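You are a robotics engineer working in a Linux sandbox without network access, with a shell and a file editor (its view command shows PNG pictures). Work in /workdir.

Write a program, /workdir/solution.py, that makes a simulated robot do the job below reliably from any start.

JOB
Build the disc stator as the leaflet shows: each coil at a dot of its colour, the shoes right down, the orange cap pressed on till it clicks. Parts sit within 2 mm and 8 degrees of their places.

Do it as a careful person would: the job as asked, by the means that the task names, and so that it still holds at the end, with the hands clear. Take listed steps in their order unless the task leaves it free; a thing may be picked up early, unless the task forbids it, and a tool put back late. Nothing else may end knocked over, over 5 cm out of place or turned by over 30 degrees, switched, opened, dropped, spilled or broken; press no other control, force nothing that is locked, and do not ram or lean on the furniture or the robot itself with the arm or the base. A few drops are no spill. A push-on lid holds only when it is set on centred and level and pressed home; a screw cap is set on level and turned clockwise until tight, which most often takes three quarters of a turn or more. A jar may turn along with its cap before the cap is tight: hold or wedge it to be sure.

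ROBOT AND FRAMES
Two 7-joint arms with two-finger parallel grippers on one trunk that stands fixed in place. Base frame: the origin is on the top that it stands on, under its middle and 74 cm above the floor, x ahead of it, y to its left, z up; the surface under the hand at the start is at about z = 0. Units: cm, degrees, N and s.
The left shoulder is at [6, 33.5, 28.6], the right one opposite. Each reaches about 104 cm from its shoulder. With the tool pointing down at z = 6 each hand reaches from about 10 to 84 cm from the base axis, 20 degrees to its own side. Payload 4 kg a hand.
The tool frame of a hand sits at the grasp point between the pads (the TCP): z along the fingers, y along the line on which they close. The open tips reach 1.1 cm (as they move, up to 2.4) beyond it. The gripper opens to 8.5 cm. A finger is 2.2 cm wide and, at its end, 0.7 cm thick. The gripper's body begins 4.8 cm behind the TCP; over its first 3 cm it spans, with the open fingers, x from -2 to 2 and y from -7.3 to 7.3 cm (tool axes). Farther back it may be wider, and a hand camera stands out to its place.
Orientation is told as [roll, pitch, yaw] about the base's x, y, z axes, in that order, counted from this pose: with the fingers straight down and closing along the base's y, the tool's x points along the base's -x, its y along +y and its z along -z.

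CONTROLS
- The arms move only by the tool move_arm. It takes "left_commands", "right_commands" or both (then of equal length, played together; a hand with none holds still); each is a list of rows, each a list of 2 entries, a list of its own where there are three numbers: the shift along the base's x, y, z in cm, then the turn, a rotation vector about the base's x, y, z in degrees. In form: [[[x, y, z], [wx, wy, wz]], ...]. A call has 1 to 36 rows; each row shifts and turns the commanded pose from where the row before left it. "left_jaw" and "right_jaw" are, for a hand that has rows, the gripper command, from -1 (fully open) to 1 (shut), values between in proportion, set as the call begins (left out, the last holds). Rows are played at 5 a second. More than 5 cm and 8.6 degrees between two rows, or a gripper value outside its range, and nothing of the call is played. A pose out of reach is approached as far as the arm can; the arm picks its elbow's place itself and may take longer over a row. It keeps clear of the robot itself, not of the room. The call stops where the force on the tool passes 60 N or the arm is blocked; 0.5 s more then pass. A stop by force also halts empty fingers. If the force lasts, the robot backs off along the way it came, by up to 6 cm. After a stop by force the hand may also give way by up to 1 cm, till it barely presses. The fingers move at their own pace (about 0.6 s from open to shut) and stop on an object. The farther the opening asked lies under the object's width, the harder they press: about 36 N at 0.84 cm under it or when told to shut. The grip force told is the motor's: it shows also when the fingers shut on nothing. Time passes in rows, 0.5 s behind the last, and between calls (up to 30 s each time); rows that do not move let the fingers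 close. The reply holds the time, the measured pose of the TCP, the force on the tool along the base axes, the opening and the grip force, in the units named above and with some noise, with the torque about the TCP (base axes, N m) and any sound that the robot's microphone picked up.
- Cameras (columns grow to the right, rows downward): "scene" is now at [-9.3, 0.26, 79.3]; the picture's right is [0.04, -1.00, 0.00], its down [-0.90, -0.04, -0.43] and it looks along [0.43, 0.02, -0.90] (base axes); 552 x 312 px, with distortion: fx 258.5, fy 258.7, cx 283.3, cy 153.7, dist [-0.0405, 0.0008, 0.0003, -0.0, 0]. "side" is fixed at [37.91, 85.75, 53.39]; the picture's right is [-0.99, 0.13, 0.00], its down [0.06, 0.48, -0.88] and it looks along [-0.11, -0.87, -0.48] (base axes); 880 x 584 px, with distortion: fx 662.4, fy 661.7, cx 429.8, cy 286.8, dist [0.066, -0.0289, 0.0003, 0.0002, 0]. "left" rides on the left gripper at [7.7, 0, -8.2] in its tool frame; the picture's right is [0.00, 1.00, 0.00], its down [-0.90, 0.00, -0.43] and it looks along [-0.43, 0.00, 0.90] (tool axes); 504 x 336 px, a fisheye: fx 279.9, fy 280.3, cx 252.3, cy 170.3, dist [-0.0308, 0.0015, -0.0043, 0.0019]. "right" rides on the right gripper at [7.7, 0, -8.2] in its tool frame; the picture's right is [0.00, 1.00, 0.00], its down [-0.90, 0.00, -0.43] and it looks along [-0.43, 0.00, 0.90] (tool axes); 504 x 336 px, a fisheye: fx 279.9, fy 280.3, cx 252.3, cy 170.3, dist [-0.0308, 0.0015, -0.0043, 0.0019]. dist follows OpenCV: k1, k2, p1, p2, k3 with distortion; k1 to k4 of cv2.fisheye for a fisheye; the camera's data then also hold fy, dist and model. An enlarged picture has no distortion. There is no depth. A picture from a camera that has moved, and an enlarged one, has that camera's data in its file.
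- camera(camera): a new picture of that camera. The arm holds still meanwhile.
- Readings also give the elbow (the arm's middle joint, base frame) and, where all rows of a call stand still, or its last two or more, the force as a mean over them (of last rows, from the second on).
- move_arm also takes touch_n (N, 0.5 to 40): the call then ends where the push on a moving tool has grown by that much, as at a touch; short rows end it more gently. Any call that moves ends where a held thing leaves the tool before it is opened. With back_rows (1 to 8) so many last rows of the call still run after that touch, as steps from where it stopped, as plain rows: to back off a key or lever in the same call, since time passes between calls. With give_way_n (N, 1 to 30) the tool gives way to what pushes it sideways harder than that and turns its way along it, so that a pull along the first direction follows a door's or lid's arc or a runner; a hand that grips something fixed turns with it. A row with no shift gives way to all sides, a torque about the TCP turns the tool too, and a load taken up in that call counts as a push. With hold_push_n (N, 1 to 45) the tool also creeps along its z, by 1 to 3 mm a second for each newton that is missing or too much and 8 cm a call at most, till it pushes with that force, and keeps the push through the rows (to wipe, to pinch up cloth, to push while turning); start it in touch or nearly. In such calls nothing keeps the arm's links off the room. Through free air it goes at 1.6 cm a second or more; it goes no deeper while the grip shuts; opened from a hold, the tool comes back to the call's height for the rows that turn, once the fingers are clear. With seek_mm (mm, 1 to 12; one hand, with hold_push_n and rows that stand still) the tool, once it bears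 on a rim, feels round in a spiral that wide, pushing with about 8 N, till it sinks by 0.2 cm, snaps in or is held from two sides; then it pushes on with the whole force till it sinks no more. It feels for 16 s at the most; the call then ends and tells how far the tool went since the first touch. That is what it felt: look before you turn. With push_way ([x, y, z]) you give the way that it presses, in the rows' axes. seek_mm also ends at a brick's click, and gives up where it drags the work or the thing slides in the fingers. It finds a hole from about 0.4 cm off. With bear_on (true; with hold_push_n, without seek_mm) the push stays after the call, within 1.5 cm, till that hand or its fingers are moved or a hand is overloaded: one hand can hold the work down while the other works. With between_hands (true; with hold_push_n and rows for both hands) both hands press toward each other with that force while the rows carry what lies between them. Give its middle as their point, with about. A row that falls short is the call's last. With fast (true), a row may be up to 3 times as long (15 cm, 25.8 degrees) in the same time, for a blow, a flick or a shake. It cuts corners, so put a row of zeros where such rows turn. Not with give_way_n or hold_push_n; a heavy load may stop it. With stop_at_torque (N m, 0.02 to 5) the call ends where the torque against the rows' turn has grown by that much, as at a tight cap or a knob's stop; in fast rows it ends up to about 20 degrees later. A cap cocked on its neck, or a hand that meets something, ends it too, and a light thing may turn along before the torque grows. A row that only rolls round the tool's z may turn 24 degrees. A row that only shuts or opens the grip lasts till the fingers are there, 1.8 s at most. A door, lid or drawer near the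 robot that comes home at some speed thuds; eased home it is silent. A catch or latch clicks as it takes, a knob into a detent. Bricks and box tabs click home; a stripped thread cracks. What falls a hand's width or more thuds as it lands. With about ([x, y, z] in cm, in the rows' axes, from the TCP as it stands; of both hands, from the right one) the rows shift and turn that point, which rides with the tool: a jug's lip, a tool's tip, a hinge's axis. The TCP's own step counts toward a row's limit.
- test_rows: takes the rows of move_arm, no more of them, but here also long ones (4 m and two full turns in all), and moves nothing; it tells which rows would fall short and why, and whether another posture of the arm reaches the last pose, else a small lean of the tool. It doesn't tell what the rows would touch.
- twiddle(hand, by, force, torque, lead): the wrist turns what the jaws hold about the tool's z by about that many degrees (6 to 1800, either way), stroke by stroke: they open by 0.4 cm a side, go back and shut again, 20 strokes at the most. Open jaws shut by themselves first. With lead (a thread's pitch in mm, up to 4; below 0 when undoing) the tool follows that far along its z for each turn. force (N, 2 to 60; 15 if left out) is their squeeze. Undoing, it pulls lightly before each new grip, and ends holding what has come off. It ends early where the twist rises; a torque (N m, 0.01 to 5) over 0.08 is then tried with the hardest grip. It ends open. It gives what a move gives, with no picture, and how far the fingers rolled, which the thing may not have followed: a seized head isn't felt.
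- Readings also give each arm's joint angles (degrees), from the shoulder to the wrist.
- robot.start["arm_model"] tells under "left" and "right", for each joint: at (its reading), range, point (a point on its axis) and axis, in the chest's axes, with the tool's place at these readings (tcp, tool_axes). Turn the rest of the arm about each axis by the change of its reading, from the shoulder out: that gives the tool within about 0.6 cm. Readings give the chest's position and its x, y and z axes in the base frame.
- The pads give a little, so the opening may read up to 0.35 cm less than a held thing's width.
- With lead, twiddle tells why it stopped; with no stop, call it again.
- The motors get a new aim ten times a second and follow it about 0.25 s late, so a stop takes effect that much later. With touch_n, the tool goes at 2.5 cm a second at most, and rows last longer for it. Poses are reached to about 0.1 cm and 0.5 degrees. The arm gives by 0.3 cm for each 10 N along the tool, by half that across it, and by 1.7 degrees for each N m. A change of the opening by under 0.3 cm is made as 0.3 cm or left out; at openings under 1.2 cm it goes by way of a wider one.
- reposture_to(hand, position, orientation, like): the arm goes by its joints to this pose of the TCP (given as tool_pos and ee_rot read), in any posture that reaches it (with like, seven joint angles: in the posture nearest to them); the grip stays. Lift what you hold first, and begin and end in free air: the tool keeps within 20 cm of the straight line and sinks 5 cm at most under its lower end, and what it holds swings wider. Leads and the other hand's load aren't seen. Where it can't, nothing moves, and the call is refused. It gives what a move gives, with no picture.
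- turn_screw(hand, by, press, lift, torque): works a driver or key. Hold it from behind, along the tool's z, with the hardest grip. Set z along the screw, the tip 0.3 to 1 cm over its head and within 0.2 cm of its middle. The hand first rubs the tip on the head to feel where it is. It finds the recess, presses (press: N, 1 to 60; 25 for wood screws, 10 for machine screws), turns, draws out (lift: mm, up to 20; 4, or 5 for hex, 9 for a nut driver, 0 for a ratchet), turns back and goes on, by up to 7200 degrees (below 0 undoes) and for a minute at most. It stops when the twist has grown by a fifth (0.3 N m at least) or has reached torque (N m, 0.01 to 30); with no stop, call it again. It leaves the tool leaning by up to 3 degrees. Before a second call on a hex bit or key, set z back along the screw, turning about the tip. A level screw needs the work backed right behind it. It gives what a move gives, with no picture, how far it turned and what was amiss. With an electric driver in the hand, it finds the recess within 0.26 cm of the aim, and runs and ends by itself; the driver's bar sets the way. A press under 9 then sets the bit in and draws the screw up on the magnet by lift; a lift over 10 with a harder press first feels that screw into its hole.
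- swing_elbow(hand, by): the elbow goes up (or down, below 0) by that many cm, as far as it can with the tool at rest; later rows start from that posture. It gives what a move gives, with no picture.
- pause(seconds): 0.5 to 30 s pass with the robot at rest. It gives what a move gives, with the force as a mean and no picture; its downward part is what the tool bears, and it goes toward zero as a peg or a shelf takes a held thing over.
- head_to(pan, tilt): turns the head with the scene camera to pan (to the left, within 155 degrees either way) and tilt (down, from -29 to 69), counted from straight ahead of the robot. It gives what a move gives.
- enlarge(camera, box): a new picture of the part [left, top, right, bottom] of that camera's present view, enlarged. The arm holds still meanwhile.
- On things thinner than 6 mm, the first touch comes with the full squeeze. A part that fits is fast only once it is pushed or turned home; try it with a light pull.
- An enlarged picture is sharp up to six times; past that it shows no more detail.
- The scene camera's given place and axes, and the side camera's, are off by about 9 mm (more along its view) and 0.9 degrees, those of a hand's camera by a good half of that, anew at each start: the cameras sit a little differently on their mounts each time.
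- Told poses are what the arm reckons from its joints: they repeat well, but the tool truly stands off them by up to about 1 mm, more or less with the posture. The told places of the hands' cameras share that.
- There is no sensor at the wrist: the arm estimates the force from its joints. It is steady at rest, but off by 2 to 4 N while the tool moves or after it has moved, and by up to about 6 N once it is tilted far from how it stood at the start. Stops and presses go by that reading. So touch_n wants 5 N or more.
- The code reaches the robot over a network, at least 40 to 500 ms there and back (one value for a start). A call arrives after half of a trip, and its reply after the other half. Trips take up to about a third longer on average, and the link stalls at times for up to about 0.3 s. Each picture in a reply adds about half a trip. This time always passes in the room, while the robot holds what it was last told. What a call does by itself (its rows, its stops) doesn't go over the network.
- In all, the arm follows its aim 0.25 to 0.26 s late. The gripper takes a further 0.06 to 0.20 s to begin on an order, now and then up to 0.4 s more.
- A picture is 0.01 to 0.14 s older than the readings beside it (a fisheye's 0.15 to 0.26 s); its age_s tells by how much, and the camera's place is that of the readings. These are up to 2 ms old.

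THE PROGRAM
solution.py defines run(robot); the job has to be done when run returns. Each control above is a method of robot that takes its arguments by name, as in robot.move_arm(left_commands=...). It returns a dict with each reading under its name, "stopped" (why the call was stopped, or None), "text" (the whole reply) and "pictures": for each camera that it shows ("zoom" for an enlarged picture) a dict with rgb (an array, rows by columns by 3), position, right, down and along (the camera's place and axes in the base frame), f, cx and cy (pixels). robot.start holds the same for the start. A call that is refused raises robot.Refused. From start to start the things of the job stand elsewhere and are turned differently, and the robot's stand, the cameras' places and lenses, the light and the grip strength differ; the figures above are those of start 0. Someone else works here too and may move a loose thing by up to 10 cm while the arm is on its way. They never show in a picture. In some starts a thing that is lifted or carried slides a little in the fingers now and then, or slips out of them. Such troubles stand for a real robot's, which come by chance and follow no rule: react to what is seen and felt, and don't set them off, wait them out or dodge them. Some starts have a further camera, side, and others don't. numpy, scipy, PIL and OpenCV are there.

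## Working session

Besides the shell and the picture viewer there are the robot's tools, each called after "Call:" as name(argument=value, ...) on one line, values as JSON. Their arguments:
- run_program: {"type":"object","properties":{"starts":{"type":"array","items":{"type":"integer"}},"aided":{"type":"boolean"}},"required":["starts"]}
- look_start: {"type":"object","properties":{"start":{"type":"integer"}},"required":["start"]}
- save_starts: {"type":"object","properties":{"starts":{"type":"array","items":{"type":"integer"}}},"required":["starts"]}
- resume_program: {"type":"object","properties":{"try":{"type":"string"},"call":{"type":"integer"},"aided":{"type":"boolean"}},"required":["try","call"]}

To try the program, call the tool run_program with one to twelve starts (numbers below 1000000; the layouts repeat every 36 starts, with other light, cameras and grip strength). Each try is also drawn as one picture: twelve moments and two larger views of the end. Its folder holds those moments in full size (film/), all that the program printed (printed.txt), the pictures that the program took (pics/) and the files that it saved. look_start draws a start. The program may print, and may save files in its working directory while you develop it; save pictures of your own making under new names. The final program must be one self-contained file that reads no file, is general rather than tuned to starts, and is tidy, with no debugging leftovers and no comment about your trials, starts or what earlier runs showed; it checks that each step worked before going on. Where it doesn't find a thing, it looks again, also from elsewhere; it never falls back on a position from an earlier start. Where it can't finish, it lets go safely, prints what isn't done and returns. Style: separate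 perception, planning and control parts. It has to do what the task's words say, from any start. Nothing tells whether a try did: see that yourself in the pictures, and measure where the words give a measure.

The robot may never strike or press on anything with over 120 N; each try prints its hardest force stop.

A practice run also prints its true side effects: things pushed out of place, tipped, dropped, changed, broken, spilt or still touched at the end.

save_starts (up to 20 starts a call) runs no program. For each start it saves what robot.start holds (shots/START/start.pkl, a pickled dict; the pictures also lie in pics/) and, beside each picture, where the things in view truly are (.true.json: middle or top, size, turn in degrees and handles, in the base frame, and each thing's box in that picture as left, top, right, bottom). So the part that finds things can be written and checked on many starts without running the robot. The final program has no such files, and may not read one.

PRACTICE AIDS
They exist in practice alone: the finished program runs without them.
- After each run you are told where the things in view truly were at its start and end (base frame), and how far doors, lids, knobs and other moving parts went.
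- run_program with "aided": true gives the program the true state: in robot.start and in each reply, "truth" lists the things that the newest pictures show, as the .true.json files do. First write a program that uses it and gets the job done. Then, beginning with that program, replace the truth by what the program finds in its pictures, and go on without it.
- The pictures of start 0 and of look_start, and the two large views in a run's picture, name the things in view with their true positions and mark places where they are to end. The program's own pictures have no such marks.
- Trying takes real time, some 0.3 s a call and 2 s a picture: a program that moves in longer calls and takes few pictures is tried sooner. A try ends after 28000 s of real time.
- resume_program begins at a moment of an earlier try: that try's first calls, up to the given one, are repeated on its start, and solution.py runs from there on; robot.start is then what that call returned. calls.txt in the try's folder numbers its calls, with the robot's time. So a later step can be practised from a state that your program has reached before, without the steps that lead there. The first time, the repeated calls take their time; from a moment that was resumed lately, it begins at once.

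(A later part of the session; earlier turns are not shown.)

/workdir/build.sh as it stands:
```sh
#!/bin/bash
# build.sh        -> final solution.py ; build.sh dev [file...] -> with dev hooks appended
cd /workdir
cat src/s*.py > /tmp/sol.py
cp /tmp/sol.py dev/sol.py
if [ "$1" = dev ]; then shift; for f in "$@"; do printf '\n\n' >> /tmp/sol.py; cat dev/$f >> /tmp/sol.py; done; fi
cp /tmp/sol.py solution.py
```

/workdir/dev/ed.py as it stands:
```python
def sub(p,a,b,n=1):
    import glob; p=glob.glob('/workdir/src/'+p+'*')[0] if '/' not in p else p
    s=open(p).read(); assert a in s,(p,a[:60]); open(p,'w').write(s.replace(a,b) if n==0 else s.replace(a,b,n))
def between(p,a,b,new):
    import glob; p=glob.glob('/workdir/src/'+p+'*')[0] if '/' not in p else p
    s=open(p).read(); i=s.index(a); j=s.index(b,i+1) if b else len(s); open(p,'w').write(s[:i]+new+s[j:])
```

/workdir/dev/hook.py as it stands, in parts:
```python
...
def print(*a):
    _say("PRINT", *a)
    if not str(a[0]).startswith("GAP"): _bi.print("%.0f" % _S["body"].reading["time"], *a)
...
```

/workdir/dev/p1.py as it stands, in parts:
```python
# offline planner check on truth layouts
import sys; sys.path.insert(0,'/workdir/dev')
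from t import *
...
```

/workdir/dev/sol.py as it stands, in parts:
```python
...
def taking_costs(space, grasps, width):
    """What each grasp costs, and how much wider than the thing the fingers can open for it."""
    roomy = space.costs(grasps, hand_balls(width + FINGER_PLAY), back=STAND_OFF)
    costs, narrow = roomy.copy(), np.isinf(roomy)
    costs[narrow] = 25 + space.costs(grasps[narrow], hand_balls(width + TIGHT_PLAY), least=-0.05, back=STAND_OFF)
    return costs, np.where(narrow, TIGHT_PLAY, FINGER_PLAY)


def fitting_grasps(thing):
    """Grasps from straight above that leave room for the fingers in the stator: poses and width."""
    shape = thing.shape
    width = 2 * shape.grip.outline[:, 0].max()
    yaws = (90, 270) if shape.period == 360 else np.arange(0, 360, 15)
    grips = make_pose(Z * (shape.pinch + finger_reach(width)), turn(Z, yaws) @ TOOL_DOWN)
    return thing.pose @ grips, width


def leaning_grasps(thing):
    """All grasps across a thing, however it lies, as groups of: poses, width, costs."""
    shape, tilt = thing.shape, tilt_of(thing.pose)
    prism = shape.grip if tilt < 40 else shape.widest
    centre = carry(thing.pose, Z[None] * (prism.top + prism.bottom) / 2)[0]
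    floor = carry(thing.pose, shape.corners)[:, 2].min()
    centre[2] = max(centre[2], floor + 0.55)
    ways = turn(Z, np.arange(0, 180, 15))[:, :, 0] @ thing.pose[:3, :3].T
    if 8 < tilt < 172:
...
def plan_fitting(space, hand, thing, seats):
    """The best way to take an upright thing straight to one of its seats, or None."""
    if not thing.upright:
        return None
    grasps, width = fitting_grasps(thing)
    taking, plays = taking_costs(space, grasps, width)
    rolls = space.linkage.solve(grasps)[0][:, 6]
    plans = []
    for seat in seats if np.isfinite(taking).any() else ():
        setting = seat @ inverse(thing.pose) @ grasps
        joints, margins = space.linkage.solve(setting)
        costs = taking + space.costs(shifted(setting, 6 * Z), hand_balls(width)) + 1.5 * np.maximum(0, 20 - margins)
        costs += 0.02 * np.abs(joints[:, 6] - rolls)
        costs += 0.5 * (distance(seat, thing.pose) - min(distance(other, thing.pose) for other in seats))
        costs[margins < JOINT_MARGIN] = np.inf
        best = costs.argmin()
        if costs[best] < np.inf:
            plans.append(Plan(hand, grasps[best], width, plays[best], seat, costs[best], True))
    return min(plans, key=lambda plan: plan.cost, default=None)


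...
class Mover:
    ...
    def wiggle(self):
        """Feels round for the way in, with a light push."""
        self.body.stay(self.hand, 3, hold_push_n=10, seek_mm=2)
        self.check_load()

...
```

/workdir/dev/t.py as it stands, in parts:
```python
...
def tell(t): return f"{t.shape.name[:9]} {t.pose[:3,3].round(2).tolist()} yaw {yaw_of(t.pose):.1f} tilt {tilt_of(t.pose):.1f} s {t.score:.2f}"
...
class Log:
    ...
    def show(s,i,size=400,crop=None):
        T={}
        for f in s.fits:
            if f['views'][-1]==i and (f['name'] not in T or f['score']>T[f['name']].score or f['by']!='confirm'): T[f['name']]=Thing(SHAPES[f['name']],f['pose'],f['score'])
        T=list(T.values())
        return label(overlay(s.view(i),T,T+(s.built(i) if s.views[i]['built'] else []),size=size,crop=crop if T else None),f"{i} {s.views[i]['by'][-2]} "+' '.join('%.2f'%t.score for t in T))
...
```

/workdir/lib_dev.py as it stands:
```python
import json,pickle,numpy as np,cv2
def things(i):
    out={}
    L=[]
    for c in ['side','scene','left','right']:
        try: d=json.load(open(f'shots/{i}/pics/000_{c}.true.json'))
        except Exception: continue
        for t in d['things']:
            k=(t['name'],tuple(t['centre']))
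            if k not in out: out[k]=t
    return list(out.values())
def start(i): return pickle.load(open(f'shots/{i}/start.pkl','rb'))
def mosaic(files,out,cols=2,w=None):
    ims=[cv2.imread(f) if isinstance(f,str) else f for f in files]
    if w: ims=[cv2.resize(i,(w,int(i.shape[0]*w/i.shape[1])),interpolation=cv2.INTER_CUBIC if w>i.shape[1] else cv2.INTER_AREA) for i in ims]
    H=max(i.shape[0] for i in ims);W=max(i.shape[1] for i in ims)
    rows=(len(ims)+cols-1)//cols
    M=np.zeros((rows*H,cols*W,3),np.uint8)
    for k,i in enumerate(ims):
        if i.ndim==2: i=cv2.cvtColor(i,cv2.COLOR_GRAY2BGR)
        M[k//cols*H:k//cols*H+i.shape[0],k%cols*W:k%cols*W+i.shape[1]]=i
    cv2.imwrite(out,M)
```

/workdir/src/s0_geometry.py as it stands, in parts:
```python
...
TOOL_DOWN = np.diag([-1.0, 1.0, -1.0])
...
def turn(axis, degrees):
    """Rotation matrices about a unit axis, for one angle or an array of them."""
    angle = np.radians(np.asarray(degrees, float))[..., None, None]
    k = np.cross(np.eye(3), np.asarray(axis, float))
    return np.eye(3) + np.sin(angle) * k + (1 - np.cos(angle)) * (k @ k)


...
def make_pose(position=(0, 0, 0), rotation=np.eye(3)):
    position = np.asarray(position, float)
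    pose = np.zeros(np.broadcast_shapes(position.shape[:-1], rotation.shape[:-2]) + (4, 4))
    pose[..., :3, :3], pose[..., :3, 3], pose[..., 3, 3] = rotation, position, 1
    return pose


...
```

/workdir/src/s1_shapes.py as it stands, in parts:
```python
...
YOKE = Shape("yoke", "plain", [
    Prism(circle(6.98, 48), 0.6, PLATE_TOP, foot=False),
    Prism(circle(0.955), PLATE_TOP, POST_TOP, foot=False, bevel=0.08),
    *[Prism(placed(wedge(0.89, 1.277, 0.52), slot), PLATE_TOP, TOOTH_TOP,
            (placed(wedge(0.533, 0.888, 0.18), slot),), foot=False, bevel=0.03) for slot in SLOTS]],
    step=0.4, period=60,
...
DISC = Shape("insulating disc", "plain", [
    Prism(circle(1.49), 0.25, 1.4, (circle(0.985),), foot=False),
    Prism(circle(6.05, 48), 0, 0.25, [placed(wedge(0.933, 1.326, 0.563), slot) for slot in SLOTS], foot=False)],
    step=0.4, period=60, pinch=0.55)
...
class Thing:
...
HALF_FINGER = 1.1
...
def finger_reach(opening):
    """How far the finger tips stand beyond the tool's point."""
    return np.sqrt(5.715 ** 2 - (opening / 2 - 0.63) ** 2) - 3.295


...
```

```bash
cd /workdir && cat > /tmp/e.py <<'EOF'
import sys; sys.path.insert(0,'/workdir/dev')
from ed import *
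between('s4','def fitting_grasps(','def leaning_grasps(','''def fitting_grasps(thing):
    """Grasps from above that leave room for the fingers in the stator: poses, width and leans.

    Only the disc is taken with a lean, as it may be too big to be set down on the way.
    """
    shape = thing.shape
    width = 2 * shape.grip.outline[:, 0].max()
    ways = [(yaw, 0) for yaw in ((90, 270) if shape.period == 360 else range(0, 360, 15))]
    ways += itertools.product(range(30, 360, 60), (-21, -14, -7, 7, 14, 21) if shape is DISC else ())
    yaws, leans = np.transpose(ways)
    rotations = turn(Z, yaws) @ turn(Y, leans) @ TOOL_DOWN
    tips = np.outer(shape.pinch + 0.8 * HALF_FINGER * np.abs(rotations[:, 2, 0]), Z)
    return thing.pose @ make_pose(tips - finger_reach(width) * rotations[:, :, 2], rotations), width, np.abs(leans)


''')
sub('s4','''    grasps, width = fitting_grasps(thing)
    taking, plays = taking_costs(space, grasps, width)
''','''    grasps, width, leans = fitting_grasps(thing)
    taking, plays = taking_costs(space, grasps, width)
    taking += leans
''')
sub('s5','hold_push_n=10, seek_mm=2)','hold_push_n=10, seek_mm=2, push_way=[0, 0, -1])')
EOF
python /tmp/e.py && python dev/p1.py $(seq 0 35) | cut -c1-330
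```

```text
0 [29.  3.] llll<l red  13,-6 l14 c58>l<l blue 14,-26 l21 c51>l<l yell 18,-40 l14 c30>lrrrr<r pole 31,35 l7 c23>r<r pole 16,40 l21 c27>rrr 6s
1 [24. 17.] lrrr<r red  10,-1 l35 c69>r<l yell 12,-11 l0 c24>r<l blue 23,-17 l0 c16>r<r pole 26,50 l28 c42>r<r pole 26,44 l21 c35>r<r pole 26,39 l14 c31>r<l pole 12,54 l21 c42>r<r pole 20,44 l21 c47>r<r pole 20,39 l14 c42>rrr 9s
2 [24. 17.] lrrrr<r red  11,5 l21 c52>r<l blue 20,-9 l0 c15>rl<l pole 26,44 l28 c40>r<r pole 26,39 l14 c27>r<l pole 11,53 l35 c33>r<r pole 20,44 l21 c47>r<r pole 20,39 l14 c40>r<l conn 13,-20 l7 c32>rr 9s
3 [53. -6.] llrr<r blue 77,-19 l7 c23>r<r red  82,-6 l21 c37>r<r yell 86,-13 l21 c30>rrrrrllll 5s
4 [53. -6.] !!insu[36.  5.]lrr<r blue 86,-17 l21 c29>r<r red  72,-4 l7 c11>r<r yell 85,-6 l35 c41>r!!pole[20. -4.]!!pole[26. -4.]!!pole[31. -4.]!!pole[ 16. -15.]!!pole[ 26. -10.]!!pole[ 31. -10.]rl 8s
5 [29. 22.] lrrrr<r blue 18,-8 l7 c25>r<l yell 21,-16 l0 c13>rlll<l pole 31,44 l21 c35>r<r pole 25,50 l28 c40>r<r pole 25,44 l21 c35>rlr 6s
6 [29.  2.] llllr<l yell 10,-21 l14 c36>l<r blue 13,-39 l49 c52>rrrrr<r pole 31,35 l7 c22>r<r pole 19,34 l14 c27>r<l conn 17,-30 l21 c43>ll 6s
7 [29. 22.] lrrrrl<l yell 15,2 l14 c42>rll<l pole 31,44 l21 c33>r<r pole 14,40 l35 c55>r<r pole 25,50 l28 c39>r<r pole 25,44 l21 c34>rrr 7s
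8 [ 33. -20.] lrrrrr<r red  25,-37 l28 c33>llll<l pole 11,4 l28 c53>l<l pole 4,-9 l7 c24>l<l pole 11,-4 l21 c42>lrr 6s
9 [30. 12.] lllllrlrr<r pole 31,45 l21 c40>r<r pole 31,40 l14 c31>r<r pole 20,46 l35 c72>r<r pole 25,40 l14 c30>rrr 6s
10 [29. 12.] llllr<r red  9,3 l35 c66>r<l blue 11,-22 l14 c46>lrr<r pole 31,45 l21 c40>r<r pole 31,40 l14 c31>r<l pole 12,46 l42 c54>r<r pole 25,40 l14 c31>rll 7s
11 [29. 17.] llllrrll<l pole 31,44 l21 c45>l<l pole 31,39 l14 c51>l<l pole 7,41 l49 c70>r<r pole 25,44 l21 c33>r<r pole 25,39 l7 c33>rrr 7s
12 [29. 22.] lrrrrr<r yell 9,4 l35 c52>rll<l pole 31,44 l21 c34>r<l pole 24,61 l14 c271><l pole 25,50 l21 c35>r<r pole 25,44 l21 c33>r<r pole 44,13 l0 c15>rrr 7s
13 [29. 22.] lrrrr<r red  9,8 l14 c25>r<r blue 13,-1 l21 c37>rll<l pole 31,44 l21 c33>r<l pole 8,56 l21 c21>r<r pole 25,50 l28 c38>r<r pole 25,44 l21 c34>rrr 8s
14 [30. 23.] lrrrrr<r blue 13,-5 l21 c61>rll<l pole 31,44 l21 c33>r<r pole 12,49 l35 c37>r<r pole 25,50 l28 c39>r<r pole 25,44 l21 c34>rrr 6s
15 [53. -6.] llrr<r blue 84,-14 l21 c28>r<r yell 87,-1 l35 c38>r<r blue 70,0 l7 c23>rrrrrrlr<l lock 85,12 l21 c32>l 6s
16 [29. 17.] llrrrrll<l pole 31,44 l21 c33>r<r pole 31,39 l14 c27>r<l pole 16,55 l21 c31>r<r pole 25,44 l21 c34>r<r pole 25,39 l7 c28>rll 6s
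17 [47.  6.] lllrr<r blue 5,9 l7 c33>r<r yell 10,0 l28 c45>rlll<l pole 80,4 l21 c35>l<l pole 74,4 l7 c28>l<l pole 74,10 l7 c25>lll 7s
18 [29. 12.] llllrrlrr<r pole 31,45 l21 c40>r<r pole 31,40 l14 c31>r<r pole 18,53 l35 c49>r<r pole 25,40 l14 c31>rrr 7s
19 [29. 17.] lllrrr<r red  9,7 l14 c43>rl<l pole 31,44 l21 c48>l<l pole 31,39 l14 c53>l<l pole 4,45 l49 c54>r<r pole 25,44 l21 c34>r<r pole 25,39 l7 c28>rrr 7s
20 [24. 17.] lrrl<l red  20,-9 l0 c19>r<r yell 14,1 l14 c31>r<l blue 13,-12 l0 c18>r<r pole 26,50 l28 c39>r<r pole 26,44 l21 c33>r<r pole 26,39 l14 c26>r<r pole 18,56 l42 c48>r<r pole 20,44 l21 c47>r<r pole 20,39 l14 c40>rrr 9s
21 [29. 22.] lrrrrr<l yell 23,-17 l0 c16>rlll<l pole 31,44 l21 c35>r<r pole 25,50 l28 c39>r<r pole 25,44 l21 c34>rrr 6s
22 [46.  6.] lllrrr<l yell 9,-8 l7 c38>lll<l pole 80,4 l21 c33>l<l pole 74,4 l7 c27>l<l pole 80,10 l14 c30>l<l pole 74,10 l7 c23>r<l conn 22,-21 l21 c35>ll 7s
23 [53. -6.] llr<r yell 77,-17 l7 c22>r<r blue 91,-24 l28 c38>r<r red  73,-7 l7 c13>r<r yell 81,-5 l35 c36>rrrrrllll 6s
24 [29. 11.] lllllllrr<r pole 31,45 l21 c38>r<r pole 31,40 l14 c27>r<l pole 24,51 l21 c49>l<r pole 25,40 l14 c52>rrr 6s
25 [30. 17.] llrrrr<l blue 9,-19 l7 c34>rll<l pole 31,44 l21 c46>l<l pole 31,39 l14 c40>r<r pole 25,44 l21 c35>r<r pole 25,39 l7 c27>rrr 6s
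26 [53. -6.] llrr<r blue 94,-8 l42 c58>r<r red  79,4 l21 c39>r<r yell 78,-8 l14 c24>rrrrrl<l pole 24,-16 l0 c32>lr<r lock 73,5 l14 c24>r 6s
27 [29.  2.] llllr<r red  14,-4 l14 c57>r<l blue 18,-35 l14 c46>lrrrrl<l pole 21,46 l28 c38>llr 5s
28 [29. 22.] lrrrrr<l blue 31,-22 l0 c18>rlll<l pole 31,44 l21 c35>r<r pole 25,50 l28 c39>r<r pole 25,44 l21 c34>rrr 6s
29 [29. 12.] llllrr<r red  12,6 l7 c41>rrr<l pole 29,50 l14 c41>l<l pole 31,40 l14 c44>l<l pole 15,39 l49 c70>r<r pole 25,40 l14 c36>rr<r lock 57,-6 l7 c16>r 7s
30 [30. 22.] lrrrrrlll<l pole 31,44 l21 c33>r<r pole 16,49 l35 c34>r<r pole 25,50 l28 c39>r<r pole 25,44 l21 c34>rrr 6s
31 [19. 12.] rrll<l red  8,-8 l7 c46>r<r yell 15,-1 l14 c43>r<l blue 8,-23 l14 c51>r<r pole 21,45 l21 c42>r<r pole 21,40 l14 c38>r<r pole 21,34 l7 c30>r<r pole 15,45 l28 c59>r<r pole 15,40 l28 c63>r<r pole 15,34 l28 c59>r<r conn 31,-20 l14 c35>rr 10s
32 [29. 17.] llllr<r red  11,7 l7 c36>r<r blue 10,-6 l28 c67>rll<l pole 31,44 l21 c47>l<l pole 31,39 l14 c39>r<r pole 25,44 l21 c34>r<r pole 25,39 l7 c28>rrr 7s
33 [53. -6.] lrrr<r blue 84,-16 l21 c39>r<r red  77,-15 l7 c18>r<r yell 81,9 l35 c48>rrrrrrlrl 5s
34 [29. 17.] lllrr<r yell 15,-2 l14 c44>r<l blue 6,-9 l7 c49>rl<l pole 31,44 l21 c45>l<l pole 31,39 l14 c52>l<l pole 16,52 l21 c30>r<r pole 25,44 l21 c33>r<r pole 25,39 l7 c34>rrr 8s
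35 [24. 22.] lrrrrr<l blue 7,-9 l7 c40>rl<l pole 26,50 l21 c32>r<r pole 26,44 l21 c35>r<l pole 24,64 l7 c11>r<r pole 20,50 l28 c50>r<r pole 20,44 l21 c48>r<l conn 24,-23 l0 c24>rr 8s
```

```bash
cd /workdir && ./build.sh dev hook.py
```

```text
(no output)
```

Call:
run_program(starts=[2,4,12,17], aided=true)

```text
start 2: the program ran to its end; ended at 1449 s after 528 calls; force stops 0; side effects: none; picture: runs/014_start2/film.png
truly, at the start (base frame, cm): insulating disc middle [35.0, 33.5, 0.7], turned -73.0 degrees; red coil middle [11.2, 5.0, 1.1], turned -111.0 degrees; pole shoe middle [35.3, 53.7, 0.9], turned -134.0 degrees; yellow coil middle [19.5, 0.0, 1.1], turned -64.0 degrees; pole shoe middle [25.6, 44.5, 1.3], turned 0.0 degrees; blue coil middle [19.5, -8.7, 1.1], turned 15.0 degrees; pole shoe middle [25.6, 39.0, 1.3], turned 0.0 degrees; red coil middle [36.4, -13.0, 1.1], turned -140.0 degrees; pole shoe middle [10.9, 53.0, 0.9], turned -137.0 degrees; yellow coil middle [26.3, -12.4, 1.1], turned 43.0 degrees; pole shoe middle [19.6, 44.5, 1.3], turned 0.0 degrees; blue coil middle [37.6, 1.5, 1.1], turned 79.0 degrees; pole shoe middle [19.6, 39.0, 1.3], turned 0.0 degrees; connection ring middle [12.9, -20.1, 0.7], turned 131.0 degrees; lock cap middle [51.9, -5.4, 0.8], turned -111.0 degrees; toothed stator yoke middle [24.2, 17.0, 3.0], turned -90.0 degrees
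truly, at the end (base frame, cm): insulating disc middle [24.2, 17.1, 2.1], turned -89.0 degrees; red coil middle [24.2, 21.2, 2.8], turned 91.0 degrees; pole shoe middle [27.8, 14.9, 3.7], turned -29.0 degrees; yellow coil middle [20.5, 19.1, 2.8], turned 151.0 degrees; pole shoe middle [27.8, 19.1, 3.7], turned 32.0 degrees; blue coil middle [20.6, 14.9, 2.8], turned -148.0 degrees; pole shoe middle [24.2, 12.8, 3.7], turned -89.0 degrees; red coil middle [24.2, 12.8, 2.8], turned -89.0 degrees; pole shoe middle [20.3, 19.2, 4.6], turned 164.0 degrees; yellow coil middle [27.8, 14.9, 2.8], turned -30.0 degrees; pole shoe middle [20.5, 44.6, 2.1], turned 44.0 degrees; blue coil middle [27.8, 19.2, 2.8], turned 31.0 degrees; pole shoe middle [19.6, 39.0, 1.3], turned 0.0 degrees; connection ring middle [12.9, -20.1, 0.7], turned 131.0 degrees; lock cap middle [51.9, -5.4, 0.8], turned -111.0 degrees
178 Trying again: the yellow coil does not lie as it seemed to.
254 Trying again: the yellow coil is not where it was.
291 Trying again: the yellow coil is not down in its seat.
410 Trying again: the red coil does not go in.
452 Trying again: the red coil is not down in its seat.
712 Trying again: the pole shoe is not down in its seat.
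714 Trying again: the pole shoe is not down in its seat.
721 Trying again: no way was found to take the pole shoe.
748 Trying again: the pole shoe slipped out of the fingers.
784 Trying again: no way was found to take the pole shoe.
791 Trying again: no way was found to take the pole shoe.
797 Trying again: no way was found to take the pole shoe.
804 Trying again: no way was found to take the pole shoe.
811 Trying again: no way was found to take the pole shoe.
836 Trying again: the fingers did not shut on the pole shoe.
854 Trying again: the pole shoe slipped out of the fingers.
881 Trying again: the pole shoe does not lie as it seemed to.
967 Trying again: the pole shoe is not down in its seat.
970 Trying again: the pole shoe is not down in its seat.
1036 Trying again: the pole shoe is not down in its seat.
1038 Trying again: the pole shoe is not down in its seat.
1040 Trying again: no way was found to take the pole shoe.
1163 Trying again: the pole shoe is not down in its seat.
1166 Trying again: the pole shoe is not down in its seat.
1267 Trying again: the pole shoe is not down in its seat.
1270 Trying again: the pole shoe is not down in its seat.
1317 Trying again: the fingers met something on the way to the pole shoe.
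1437 Trying again: the pole shoe does not go in.
1437 Stopped: too many setbacks in a row.
1449 Not fitted: 4 x pole shoe, 1 x connection ring, 1 x lock cap.

start 4: the program ran to its end; ended at 725 s after 373 calls; force stops 0; side effects: none; picture: runs/014_start4/film.png
truly, at the start (base frame, cm): insulating disc middle [36.5, 5.0, 0.7], turned 17.0 degrees; red coil middle [64.3, -18.4, 1.1], turned -64.0 degrees; pole shoe middle [20.0, -4.4, 1.3], turned 90.0 degrees; yellow coil middle [67.5, -10.4, 1.1], turned 39.0 degrees; pole shoe middle [25.5, -4.4, 1.3], turned 90.0 degrees; blue coil middle [85.8, -17.2, 1.1], turned -73.0 degrees; pole shoe middle [31.0, -4.4, 1.3], turned 90.0 degrees; red coil middle [72.3, -3.9, 1.1], turned 109.0 degrees; pole shoe middle [16.4, -15.1, 0.9], turned 123.0 degrees; yellow coil middle [84.6, -5.9, 1.1], turned -27.0 degrees; pole shoe middle [25.5, -10.4, 1.3], turned 90.0 degrees; blue coil middle [66.0, 0.1, 1.1], turned 101.0 degrees; pole shoe middle [31.0, -10.4, 1.3], turned 90.0 degrees; connection ring middle [56.4, 8.2, 0.7], turned -40.0 degrees; lock cap middle [66.9, 12.5, 0.8], turned -143.0 degrees; leaflet middle [58.5, 26.7, 13.3], turned 2.0 degrees
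truly, at the end (base frame, cm): insulating disc middle [53.2, -5.8, 2.1], turned 0.0 degrees; red coil middle [57.4, -5.8, 2.8], turned 0.0 degrees; pole shoe middle [55.3, -2.2, 3.7], turned 60.0 degrees; yellow coil middle [55.3, -2.2, 2.8], turned 60.0 degrees; pole shoe middle [57.4, -5.8, 3.7], turned -1.0 degrees; blue coil middle [55.3, -9.5, 2.8], turned -60.0 degrees; pole shoe middle [51.1, -2.2, 3.7], turned 120.0 degrees; red coil middle [49.0, -5.8, 2.8], turned -180.0 degrees; pole shoe middle [51.1, -9.5, 3.7], turned -120.0 degrees; yellow coil middle [51.1, -9.5, 2.8], turned -120.0 degrees; pole shoe middle [55.3, -9.5, 3.7], turned -60.0 degrees; blue coil middle [51.1, -2.2, 2.8], turned 120.0 degrees; pole shoe middle [49.0, -5.8, 3.7], turned 179.0 degrees; connection ring middle [53.1, -5.8, 3.5], turned -41.0 degrees; lock cap middle [53.2, -5.8, 4.9], turned -144.0 degrees
210 Trying again: the yellow coil slipped out of the fingers.
386 Trying again: the pole shoe slipped out of the fingers.
441 Trying again: the pole shoe slipped out of the fingers.
725 The stator is built.

start 12: the program ran to its end; ended at 1160 s after 442 calls; force stops 0; side effects: none; picture: runs/014_start12/film.png
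truly, at the start (base frame, cm): insulating disc middle [40.3, 38.4, 0.7], turned -76.0 degrees; red coil middle [15.9, 15.2, 1.1], turned -77.0 degrees; pole shoe middle [30.6, 55.0, 1.3], turned 0.0 degrees; yellow coil middle [9.1, 4.2, 1.1], turned 123.0 degrees; pole shoe middle [30.6, 49.5, 1.3], turned 0.0 degrees; blue coil middle [25.2, -9.8, 1.1], turned 92.0 degrees; pole shoe middle [30.6, 44.0, 1.3], turned 0.0 degrees; red coil middle [23.6, 5.7, 1.1], turned -49.0 degrees; pole shoe middle [24.5, 60.7, 1.1], turned -157.0 degrees; yellow coil middle [49.6, -9.4, 1.1], turned 9.0 degrees; pole shoe middle [24.6, 49.5, 1.3], turned 0.0 degrees; blue coil middle [41.4, 8.1, 1.1], turned -122.0 degrees; pole shoe middle [24.6, 44.0, 1.3], turned 0.0 degrees; connection ring middle [44.7, 24.6, 0.7], turned 62.0 degrees; lock cap middle [38.6, -7.9, 0.8], turned 99.0 degrees; toothed stator yoke middle [29.2, 22.0, 3.0], turned -90.0 degrees
truly, at the end (base frame, cm): insulating disc middle [29.2, 22.0, 2.1], turned -90.0 degrees; red coil middle [29.2, 17.8, 2.8], turned -90.0 degrees; pole shoe middle [32.8, 19.9, 3.7], turned -30.0 degrees; yellow coil middle [25.5, 24.1, 2.8], turned 150.0 degrees; pole shoe middle [32.8, 24.1, 3.7], turned 30.0 degrees; blue coil middle [32.8, 24.1, 2.8], turned 30.0 degrees; pole shoe middle [29.2, 17.8, 3.7], turned -90.0 degrees; red coil middle [29.2, 26.2, 2.8], turned 90.0 degrees; pole shoe middle [25.5, 24.1, 3.7], turned 149.0 degrees; yellow coil middle [32.8, 19.9, 2.8], turned -29.0 degrees; pole shoe middle [29.2, 26.2, 3.7], turned 89.0 degrees; blue coil middle [25.6, 19.9, 2.8], turned -150.0 degrees; pole shoe middle [25.5, 19.9, 3.7], turned -150.0 degrees; connection ring middle [29.1, 22.0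, 3.5], turned 112.0 degrees; lock cap middle [29.2, 22.0, 4.9], turned 128.0 degrees
786 Trying again: the pole shoe is not where it was.
1049 Trying again: the connection ring does not go in.
1159 The stator is built.

start 17: the program ran to its end; ended at 1103 s after 451 calls; force stops 0; side effects: none; picture: runs/014_start17/film.png
truly, at the start (base frame, cm): insulating disc middle [63.0, -4.9, 0.7], turned -168.0 degrees; red coil middle [37.4, 27.4, 1.1], turned 35.0 degrees; pole shoe middle [80.0, 4.4, 1.3], turned -90.0 degrees; yellow coil middle [26.6, 17.5, 1.1], turned -164.0 degrees; pole shoe middle [74.5, 4.4, 1.3], turned -90.0 degrees; blue coil middle [4.8, 8.8, 1.1], turned 60.0 degrees; pole shoe middle [69.0, 4.4, 1.3], turned -90.0 degrees; red coil middle [23.1, 9.9, 1.1], turned -110.0 degrees; pole shoe middle [73.4, 21.8, 0.9], turned 130.0 degrees; yellow coil middle [10.1, 0.5, 1.1], turned -65.0 degrees; pole shoe middle [74.5, 10.4, 1.3], turned -90.0 degrees; blue coil middle [35.4, 18.8, 1.1], turned 64.0 degrees; pole shoe middle [69.0, 10.4, 1.3], turned -90.0 degrees; connection ring middle [32.7, 7.2, 0.7], turned 165.0 degrees; lock cap middle [30.6, -10.5, 0.8], turned 4.0 degrees; leaflet middle [47.7, -25.4, 13.3], turned -180.0 degrees
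truly, at the end (base frame, cm): insulating disc middle [47.0, 5.8, 2.1], turned 180.0 degrees; red coil middle [51.2, 5.8, 2.8], turned -1.0 degrees; pole shoe middle [42.8, 5.8, 3.7], turned -179.0 degrees; yellow coil middle [44.9, 2.1, 2.8], turned -118.0 degrees; pole shoe middle [49.1, 9.4, 3.7], turned 59.0 degrees; blue coil middle [49.1, 2.2, 2.8], turned -60.0 degrees; pole shoe middle [49.1, 2.1, 3.7], turned -60.0 degrees; red coil middle [42.8, 5.8, 2.8], turned 180.0 degrees; pole shoe middle [44.9, 9.4, 3.7], turned 121.0 degrees; yellow coil middle [49.1, 9.4, 2.8], turned 59.0 degrees; pole shoe middle [44.9, 2.1, 3.7], turned -119.0 degrees; blue coil middle [44.9, 9.4, 2.8], turned 120.0 degrees; pole shoe middle [51.2, 5.8, 3.7], turned 2.0 degrees; connection ring middle [47.0, 5.8, 3.5], turned 167.0 degrees; lock cap middle [47.0, 5.8, 4.9], turned 7.0 degrees; wiring chart middle [14.0, -51.6, 13.3], turned 0.0 degrees
337 Trying again: the pole shoe does not lie as it seemed to.
423 Trying again: the pole shoe is not where it was.
466 Trying again: the pole shoe does not lie as it seemed to.
501 Trying again: the pole shoe slipped out of the fingers.
524 Trying again: the pole shoe slipped out of the fingers.
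544 Trying again: the pole shoe slipped out of the fingers.
570 Trying again: the pole shoe slipped out of the fingers.
777 Trying again: the pole shoe does not lie as it seemed to.
804 Trying again: the pole shoe does not lie as it seemed to.
832 Trying again: the pole shoe does not lie as it seemed to.
858 Trying again: the pole shoe does not lie as it seemed to.
885 Trying again: the pole shoe does not lie as it seemed to.
911 Trying again: the pole shoe does not lie as it seemed to.
939 Trying again: the pole shoe does not lie as it seemed to.
982 Trying again: the pole shoe does not lie as it seemed to.
1103 The stator is built.
```

```bash
cd /workdir; for r in runs/014*; do tail -1 $r/log.txt; done; cat > dev/lg.sh <<'EOF'
#!/bin/bash
# lg.sh RUN FROM TO [all] : log lines between sim times
f=$(ls -d /workdir/runs/$1* | tail -1)/log.txt
if [ -n "$4" ]; then awk -v a=$2 -v b=$3 '$1>=a && $1<=b' $f | cut -c1-${4} | awk '{$2="";print}'; else awk -v a=$2 -v b=$3 '$1>=a && $1<=b' $f | grep -v '   #\| known ' | cut -c1-165 | awk '{$2="";print}'; fi
EOF
chmod +x dev/lg.sh; dev/lg.sh 014_start2 60 460 | grep -v ' plan '
```

```text
1159.3 2091 END calls 442 real 2092 cpu 324
1102.9 1815 END calls 451 real 1816 cpu 418
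1448.6 3033 END calls 528 real 3034 cpu 491
 724.8 1267 END calls 373 real 1268 cpu 183
90.2  calibrated [-0.39, -0.51, 0.37] [-0.01, 0.4, -0.14] [24.18, 17.02, 0.0] yaw 30.22 miss 0.58
90.2  dots ('blue', 'red', 'yellow', 'blue', 'red', 'yellow')
95.4  inspected 19 insulatin [34.94, 33.56, 0.0] yaw 47.2 tilt 0.0 s 0.98 [(0.98, 0)]
97.5  confirmed insulatin [34.91, 33.59, 0.0] yaw 47.2 tilt 0.0 s 0.97
106.0  refit 24 insulatin [24.17, 16.98, 6.96] yaw 30.2 tilt 0.4 s 0.95 slid [-0.05, -0.01, -0.16] [-0.2, 0.1, -0.0]
106.0  fit measure_yoke [24] yoke [24.17, 17.08, 0.11] yaw 30.4 tilt 0.0 s 0.48 moved [-0.01, 0.05, 0.11] [-0.0, 0.0, 0.2]
107.5  refit 27 insulatin [24.17, 17.03, 5.94] yaw 30.7 tilt 0.4 s 0.94 slid [-0.0, -0.03, -0.01] [-0.1, 0.0, 0.1]
107.5  fit measure_yoke [27] yoke [24.14, 17.08, 0.13] yaw 30.4 tilt 0.0 s 0.60 moved [-0.03, 0.0, 0.02] [-0.0, 0.0, 0.0]
113.8  PRINT GAP insulating disc 0.05 entry 3.9
116.2  fit measure_yoke [30] yoke [24.17, 17.08, 0.05] yaw 30.3 tilt 0.1 s 0.90 moved [0.03, 0.0, -0.08] [0.0, -0.1, -0.2]
116.2  PRINT GAP seated 0.92 [0.02 0.05 0.07] [-0. 0.1 0.2]
116.2  HANDLE blue coil [37.66, 1.17, 0.0] yaw 80.8 tilt 0.0 s 0.83 after call 40
119.7  inspected 36 blue coil [37.67, 1.61, 0.0] yaw 79.4 tilt 0.0 s 0.90 [(0.9, 0)]
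125.8  confirmed blue coil [37.75, 1.48, 0.0] yaw 79.6 tilt 0.0 s 0.73
134.3  refit 41 blue coil [27.8, 19.03, 5.42] yaw 29.8 tilt 1.1 s 0.81 slid [-0.14, -0.05, 0.0] [0.1, -0.8, 0.1]
134.3  fit measure_yoke [41] yoke [24.2, 17.02, 0.11] yaw 30.2 tilt 0.1 s 0.87 moved [0.03, -0.06, 0.05] [0.1, -0.0, -0.0]
135.8  refit 44 blue coil [27.82, 19.27, 4.62] yaw 30.8 tilt 0.7 s 0.83 slid [0.08, -0.03, -0.06] [0.1, 0.7, -0.4]
135.8  fit measure_yoke [44] yoke [24.21, 17.02, 0.07] yaw 30.3 tilt 0.1 s 0.86 moved [0.0, -0.01, -0.04] [0.1, -0.1, 0.0]
141.6  PRINT GAP blue coil -0.08 entry 2.2
144.5  fit measure_yoke [47] yoke [24.11, 17.04, 0.07] yaw 30.3 tilt 0.1 s 0.87 moved [-0.1, 0.01, 0.0] [0.1, -0.1, 0.0]
144.5  PRINT GAP seated 0.93 [0.02 0.03 0.06] [ 0.1 -0.5 -0.1]
144.5  HANDLE red coil [36.41, -13.56, 0.0] yaw -142.0 tilt 0.0 s 0.85 after call 55
148.1  inspected 53 red coil [36.42, -13.11, 0.0] yaw -140.1 tilt 0.0 s 0.92 [(0.92, 0)]
150.4  confirmed red coil [36.42, -13.07, 0.0] yaw -140.2 tilt 0.0 s 0.92
159.2  refit 58 red coil [24.09, 12.73, 5.55] yaw -90.1 tilt 1.0 s 0.82 slid [0.04, -0.12, -0.07] [0.2, 0.9, 1.0]
159.2  fit measure_yoke [58] yoke [24.08, 16.99, 0.14] yaw 30.2 tilt 0.1 s 0.87 moved [-0.03, -0.05, 0.07] [0.0, 0.0, -0.1]
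160.8  refit 61 red coil [24.02, 12.73, 4.69] yaw -89.5 tilt 0.4 s 0.90 slid [0.06, -0.03, -0.1] [-0.5, -0.3, -0.2]
160.8  fit measure_yoke [61] yoke [24.1, 17.01, 0.15] yaw 30.1 tilt 0.1 s 0.87 moved [0.02, 0.01, 0.0] [0.1, 0.0, -0.1]
166.6  PRINT GAP red coil -0.05 entry 2.2
169.6  fit measure_yoke [64] yoke [24.08, 17.09, 0.11] yaw 30.3 tilt 0.1 s 0.87 moved [-0.02, 0.08, -0.03] [0.1, 0.1, 0.2]
169.6  PRINT GAP seated 0.95 [-0. 0.01 0.03] [-0.1 0.2 0.6]
169.6  HANDLE yellow co [19.4, -0.45, 0.0] yaw -62.4 tilt 0.0 s 0.85 after call 70
176.0  inspected 70 yellow co [19.46, 0.16, 0.0] yaw -64.0 tilt 0.0 s 0.95 [(0.95, 0)]
178.5  PRINT Trying again: the yellow coil does not lie as it seemed to.
178.5  HANDLE yellow co [26.32, -12.97, 0.0] yaw 42.9 tilt 0.0 s 0.84 after call 74
203.5  calibrated [0.43, -0.22, 0.09] [-0.2, -1.89, -0.44] [24.16, 17.01, 0.0] yaw 30.80 miss 1.40
208.8  inspected 83 yellow co [26.52, -12.49, 0.0] yaw 43.1 tilt 0.0 s 0.92 [(0.92, 0)]
211.2  confirmed yellow co [26.48, -12.58, 0.0] yaw 42.5 tilt 0.0 s 0.87
220.3  refit 88 yellow co [27.74, 15.02, 5.7] yaw -28.8 tilt 3.4 s 0.78 slid [0.06, 0.02, -0.21] [-0.0, -3.2, -1.0]
220.3  fit measure_yoke [88] yoke [23.94, 16.98, 0.29] yaw 30.7 tilt 0.1 s 0.33 moved [-0.13, -0.11, 0.18] [0.0, 0.1, 0.5]
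221.8  refit 91 yellow co [27.59, 14.89, 4.9] yaw -28.8 tilt 0.5 s 0.84 slid [0.09, -0.0, -0.19] [0.0, -0.5, -0.4]
221.8  fit measure_yoke [91] yoke [23.92, 16.66, 0.44] yaw 31.2 tilt 0.1 s 0.72 moved [-0.02, -0.33, 0.15] [0.0, -0.1, 0.4]
226.3  PRINT GAP yellow coil 0.87 entry 2.2
232.8  PRINT GAP after seek -0.13
235.2  fit measure_yoke [94] yoke [23.95, 16.69, 0.56] yaw 31.4 tilt 0.2 s 0.76 moved [0.02, 0.02, 0.11] [0.1, -0.1, 0.2]
235.2  PRINT GAP seated 0.95 [-0. -0.07 0.07] [ 2.4 -0.1 -0.1]
235.2  HANDLE yellow co [19.46, 0.16, 0.0] yaw -64.0 tilt 0.0 s 0.95 after call 99
253.5  PRINT Trying again: the yellow coil is not where it was.
256.9  scan [19.0, 0.0, 1.0] ['yellow co [13.8, -4.92, 0.0] yaw -66.4 tilt 0.0 s 0.92'] tray [22.02, 45.21, 0.0] yaw 0.8 tilt 0.0 s 0.57
256.9  HANDLE yellow co [13.8, -4.92, 0.0] yaw -66.4 tilt 0.0 s 0.92 after call 105
260.2  inspected 103 yellow co [13.77, -4.86, 0.0] yaw -65.5 tilt 0.0 s 0.95 [(0.95, 1)]
263.0  confirmed yellow co [13.78, -4.81, 0.0] yaw -65.6 tilt 0.0 s 0.93
274.1  refit 109 yellow co [20.17, 18.6, 6.06] yaw 151.4 tilt 0.1 s 0.87 slid [-0.13, -0.03, -0.15] [0.0, 0.3, 0.4]
274.1  fit measure_yoke [109] yoke [23.9, 16.7, 0.56] yaw 31.1 tilt 0.0 s 0.15 moved [-0.04, 0.02, 0.0] [-0.0, -0.0, -0.3]
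275.6  refit 112 yellow co [20.31, 18.66, 5.01] yaw 150.7 tilt 0.2 s 0.88 slid [0.06, 0.01, -0.02] [-0.1, -0.2, 0.4]
275.6  fit measure_yoke [112] yoke [23.93, 16.67, 0.52] yaw 30.7 tilt 0.0 s 0.16 moved [-0.02, -0.02, -0.04] [0.0, -0.0, -0.7]
279.3  PRINT GAP yellow coil 1.81 entry 2.2
287.6  PRINT GAP after seek -0.48
290.6  fit measure_yoke [115] yoke [23.88, 16.7, 0.57] yaw 30.9 tilt 0.0 s 0.17 moved [-0.06, 0.01, 0.02] [0.0, -0.0, -0.5]
290.6  PRINT GAP seated 0.24 [ 0.03 0.03 -0.21] [-0.4 0.9 0.6]
290.6  PRINT Trying again: the yellow coil is not down in its seat.
290.6  HANDLE yellow co [20.26, 18.7, 2.26] yaw 151.4 tilt 0.0 s 1.00 after call 121
292.9  fit measure_yoke [121] yoke [23.91, 16.78, 0.73] yaw 32.0 tilt 0.0 s 0.33 moved [-0.03, 0.1, 0.17] [0.0, -0.0, 0.7]
292.9  PRINT GAP seated 0.42 [ 0.01 0.14 -0.36] [-0.4 0.1 1.1]
292.9  HANDLE red coil [11.01, 4.57, 0.0] yaw -110.0 tilt 0.0 s 0.86 after call 123
298.4  inspected 127 red coil [11.19, 4.94, 0.0] yaw -110.7 tilt 0.0 s 0.95 [(0.95, 0)]
306.4  confirmed red coil [11.21, 4.97, 0.0] yaw -110.8 tilt 0.0 s 0.93
315.3  refit 132 red coil [15.08, 1.95, 2.58] yaw -99.7 tilt 0.5 s 0.87 slid [-0.11, 0.02, -0.1] [0.1, 0.2, -0.0]
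321.4  HANDLE red coil [15.18, 2.02, 0.0] yaw -100.0 tilt 0.0 s 1.00 after call 135
323.4  inspected 134 red coil [15.19, 2.1, 0.0] yaw -100.1 tilt 0.0 s 0.93 [(0.93, 1)]
325.8  confirmed red coil [15.15, 2.07, 0.0] yaw -100.5 tilt 0.0 s 0.92
337.8  refit 139 red coil [24.01, 20.94, 6.07] yaw 91.6 tilt 1.4 s 0.82 slid [-0.17, -0.11, 0.02] [-0.2, -1.1, 0.5]
337.8  fit measure_yoke [139] yoke [23.82, 16.88, 0.84] yaw 32.0 tilt 0.0 s 0.34 moved [-0.09, 0.1, 0.11] [0.0, 0.0, -0.1]
339.4  refit 142 red coil [23.67, 21.05, 5.29] yaw 91.7 tilt 0.4 s 0.85 slid [-0.06, 0.02, -0.02] [-0.1, -0.0, 0.5]
339.4  fit measure_yoke [142] yoke [23.84, 16.92, 0.91] yaw 32.2 tilt 0.0 s 0.36 moved [0.02, 0.03, 0.07] [-0.0, 0.0, 0.2]
343.4  PRINT GAP red coil 1.33 entry 2.2
360.7  PRINT GAP after seek 1.27
363.2  refit 145 red coil [23.7, 21.16, 5.28] yaw 92.0 tilt 1.0 s 0.84 slid [0.03, -0.02, 0.03] [-0.1, -0.9, 0.2]
363.2  fit measure_yoke [145] yoke [23.84, 16.91, 0.88] yaw 32.6 tilt 0.0 s 0.34 moved [-0.0, -0.0, -0.03] [-0.0, -0.0, 0.4]
367.1  PRINT GAP red coil 1.3 entry 2.2
384.5  PRINT GAP after seek 1.25
386.9  refit 148 red coil [23.6, 21.09, 5.27] yaw 92.8 tilt 0.7 s 0.86 slid [0.03, -0.02, -0.0] [-0.1, -0.5, -0.1]
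386.9  fit measure_yoke [148] yoke [23.83, 16.91, 0.86] yaw 32.2 tilt 0.0 s 0.34 moved [-0.01, -0.0, -0.02] [-0.0, -0.0, -0.4]
390.9  PRINT GAP red coil 1.29 entry 2.2
408.2  PRINT GAP after seek 1.27
410.4  PRINT Trying again: the red coil does not go in.
413.6  refit 151 red coil [39.09, 8.03, 2.72] yaw 80.2 tilt 0.3 s 0.92 slid [0.14, 0.01, -0.19] [0.0, 0.1, 0.1]
420.0  HANDLE red coil [39.18, 8.02, 0.0] yaw 80.0 tilt 0.0 s 1.00 after call 165
421.5  inspected 153 red coil [39.24, 8.03, 0.0] yaw 80.5 tilt 0.0 s 0.92 [(0.92, 0)]
428.2  confirmed red coil [39.22, 8.15, 0.0] yaw 80.1 tilt 0.0 s 0.81
436.6  refit 158 red coil [23.6, 21.12, 6.42] yaw 92.5 tilt 0.2 s 0.86 slid [-0.02, 0.02, -0.15] [-0.2, -0.1, -0.2]
436.6  fit measure_yoke [158] yoke [23.89, 16.92, 0.89] yaw 31.7 tilt 0.0 s 0.24 moved [0.06, 0.01, 0.03] [0.0, -0.0, -0.5]
438.2  refit 161 red coil [23.72, 21.07, 5.27] yaw 92.3 tilt 0.2 s 0.85 slid [-0.0, 0.01, -0.03] [-0.2, 0.0, -0.3]
438.2  fit measure_yoke [161] yoke [23.87, 16.9, 0.91] yaw 31.6 tilt 0.0 s 0.24 moved [0.04, -0.01, 0.05] [0.0, -0.0, -0.6]
442.1  PRINT GAP red coil 1.49 entry 2.2
449.8  PRINT GAP after seek -0.77
452.2  fit measure_yoke [164] yoke [23.88, 16.89, 0.84] yaw 32.0 tilt 0.0 s 0.22 moved [0.05, -0.02, -0.02] [0.0, 0.0, -0.2]
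452.2  PRINT GAP seated 0.13 [0.08 0.02 0.23] [ 1.2 -0.1 0.9]
452.2  PRINT Trying again: the red coil is not down in its seat.
452.2  HANDLE red coil [23.67, 21.11, 2.56] yaw 92.2 tilt 0.0 s 1.00 after call 181
454.6  fit measure_yoke [170] yoke [23.88, 17.07, 0.87] yaw 32.7 tilt 0.0 s 0.38 moved [0.05, 0.16, 0.01] [0.0, 0.0, 0.4]
454.6  PRINT GAP seated 0.57 [-0.02 -0.11 -0.03] [ 1.5 -0.8 0.5]
454.6  HANDLE blue coil [19.63, -8.82, 0.0] yaw 14.1 tilt 0.0 s 0.80 after call 183
```

```bash
cd /workdir && grep -h calibrated runs/01[34]*/log.txt | cut -c1-140; cat > /tmp/a.py <<'EOF'
import sys; sys.path.insert(0,'/workdir/dev')
from t import *
L=Log('014_start2')
ids=[i for i,e in L.views.items() if 'calibrate' in e['by']]
for i in ids:
    for f in L.fits:
        if f['views'][-1]==i: print(i,tell(Thing(YOKE,f['pose'],f['score'])))
mosaic([L.show(i,480) for i in ids[4:]],'/tmp/m.png',4,480)
EOF
python /tmp/a.py
```

```text
  95.1  122 calibrated [-0.48, -0.08, 0.35] [-0.14, -0.28, -0.16] [24.25, 16.95, 0.0] yaw 29.77 miss 0.48
 264.6  378 calibrated [0.99, 0.15, -0.27] [0.16, -0.1, -0.36] [24.2, 17.16, 0.0] yaw 29.63 miss 0.42
  98.2  125 calibrated [-0.46, -0.49, 0.44] [0.01, 0.62, -0.07] [24.18, 17.02, 0.0] yaw 30.21 miss 0.43
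  89.3  148 calibrated [0.22, -0.69, 0.26] [0.38, -0.3, 0.01] [29.21, 22.02, 0.0] yaw 30.05 miss 0.41
 144.6  201 calibrated [-0.4, -0.08, 0.04] [-0.39, 0.64, -0.66] [29.16, 21.96, 0.0] yaw 29.89 miss 0.51
  82.4  136 calibrated [0.11, 0.16, -1.04] [-0.06, -0.43, -0.73] [47.05, 5.82, 0.0] yaw 60.14 miss 0.34
 330.5  549 calibrated [0.11, 0.01, -0.38] [0.33, 0.62, -1.52] [46.95, 5.88, 0.0] yaw 61.58 miss 0.39
  90.2  145 calibrated [-0.39, -0.51, 0.37] [-0.01, 0.4, -0.14] [24.18, 17.02, 0.0] yaw 30.22 miss 0.58
 203.5  291 calibrated [0.43, -0.22, 0.09] [-0.2, -1.89, -0.44] [24.16, 17.01, 0.0] yaw 30.80 miss 1.40
  99.0  171 calibrated [-0.17, -0.04, -0.94] [0.29, 0.2, 0.22] [52.96, -5.66, 0.0] yaw 60.09 miss 0.43
 510.0  856 calibrated [-0.46, -0.13, -0.52] [-0.6, -1.4, 1.03] [53.16, -5.66, 0.0] yaw 58.96 miss 0.53
11 yoke [23.99, 17.52, 0.41] yaw 30.0 tilt 0.8 s 0.86
13 yoke [24.49, 17.49, 0.53] yaw 30.1 tilt 0.5 s 0.86
15 yoke [24.57, 16.58, 0.48] yaw 30.2 tilt 0.6 s 0.88
17 yoke [23.55, 16.84, -0.14] yaw 30.0 tilt 2.1 s 0.46
75 yoke [24.4, 17.02, 0.63] yaw 30.5 tilt 0.6 s 0.88
77 yoke [23.75, 16.52, -0.86] yaw 30.6 tilt 5.2 s 0.49
79 yoke [23.96, 16.94, 0.07] yaw 30.4 tilt 4.1 s 0.56
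81 yoke [24.44, 17.15, -0.26] yaw 30.1 tilt 5.0 s 0.52
```

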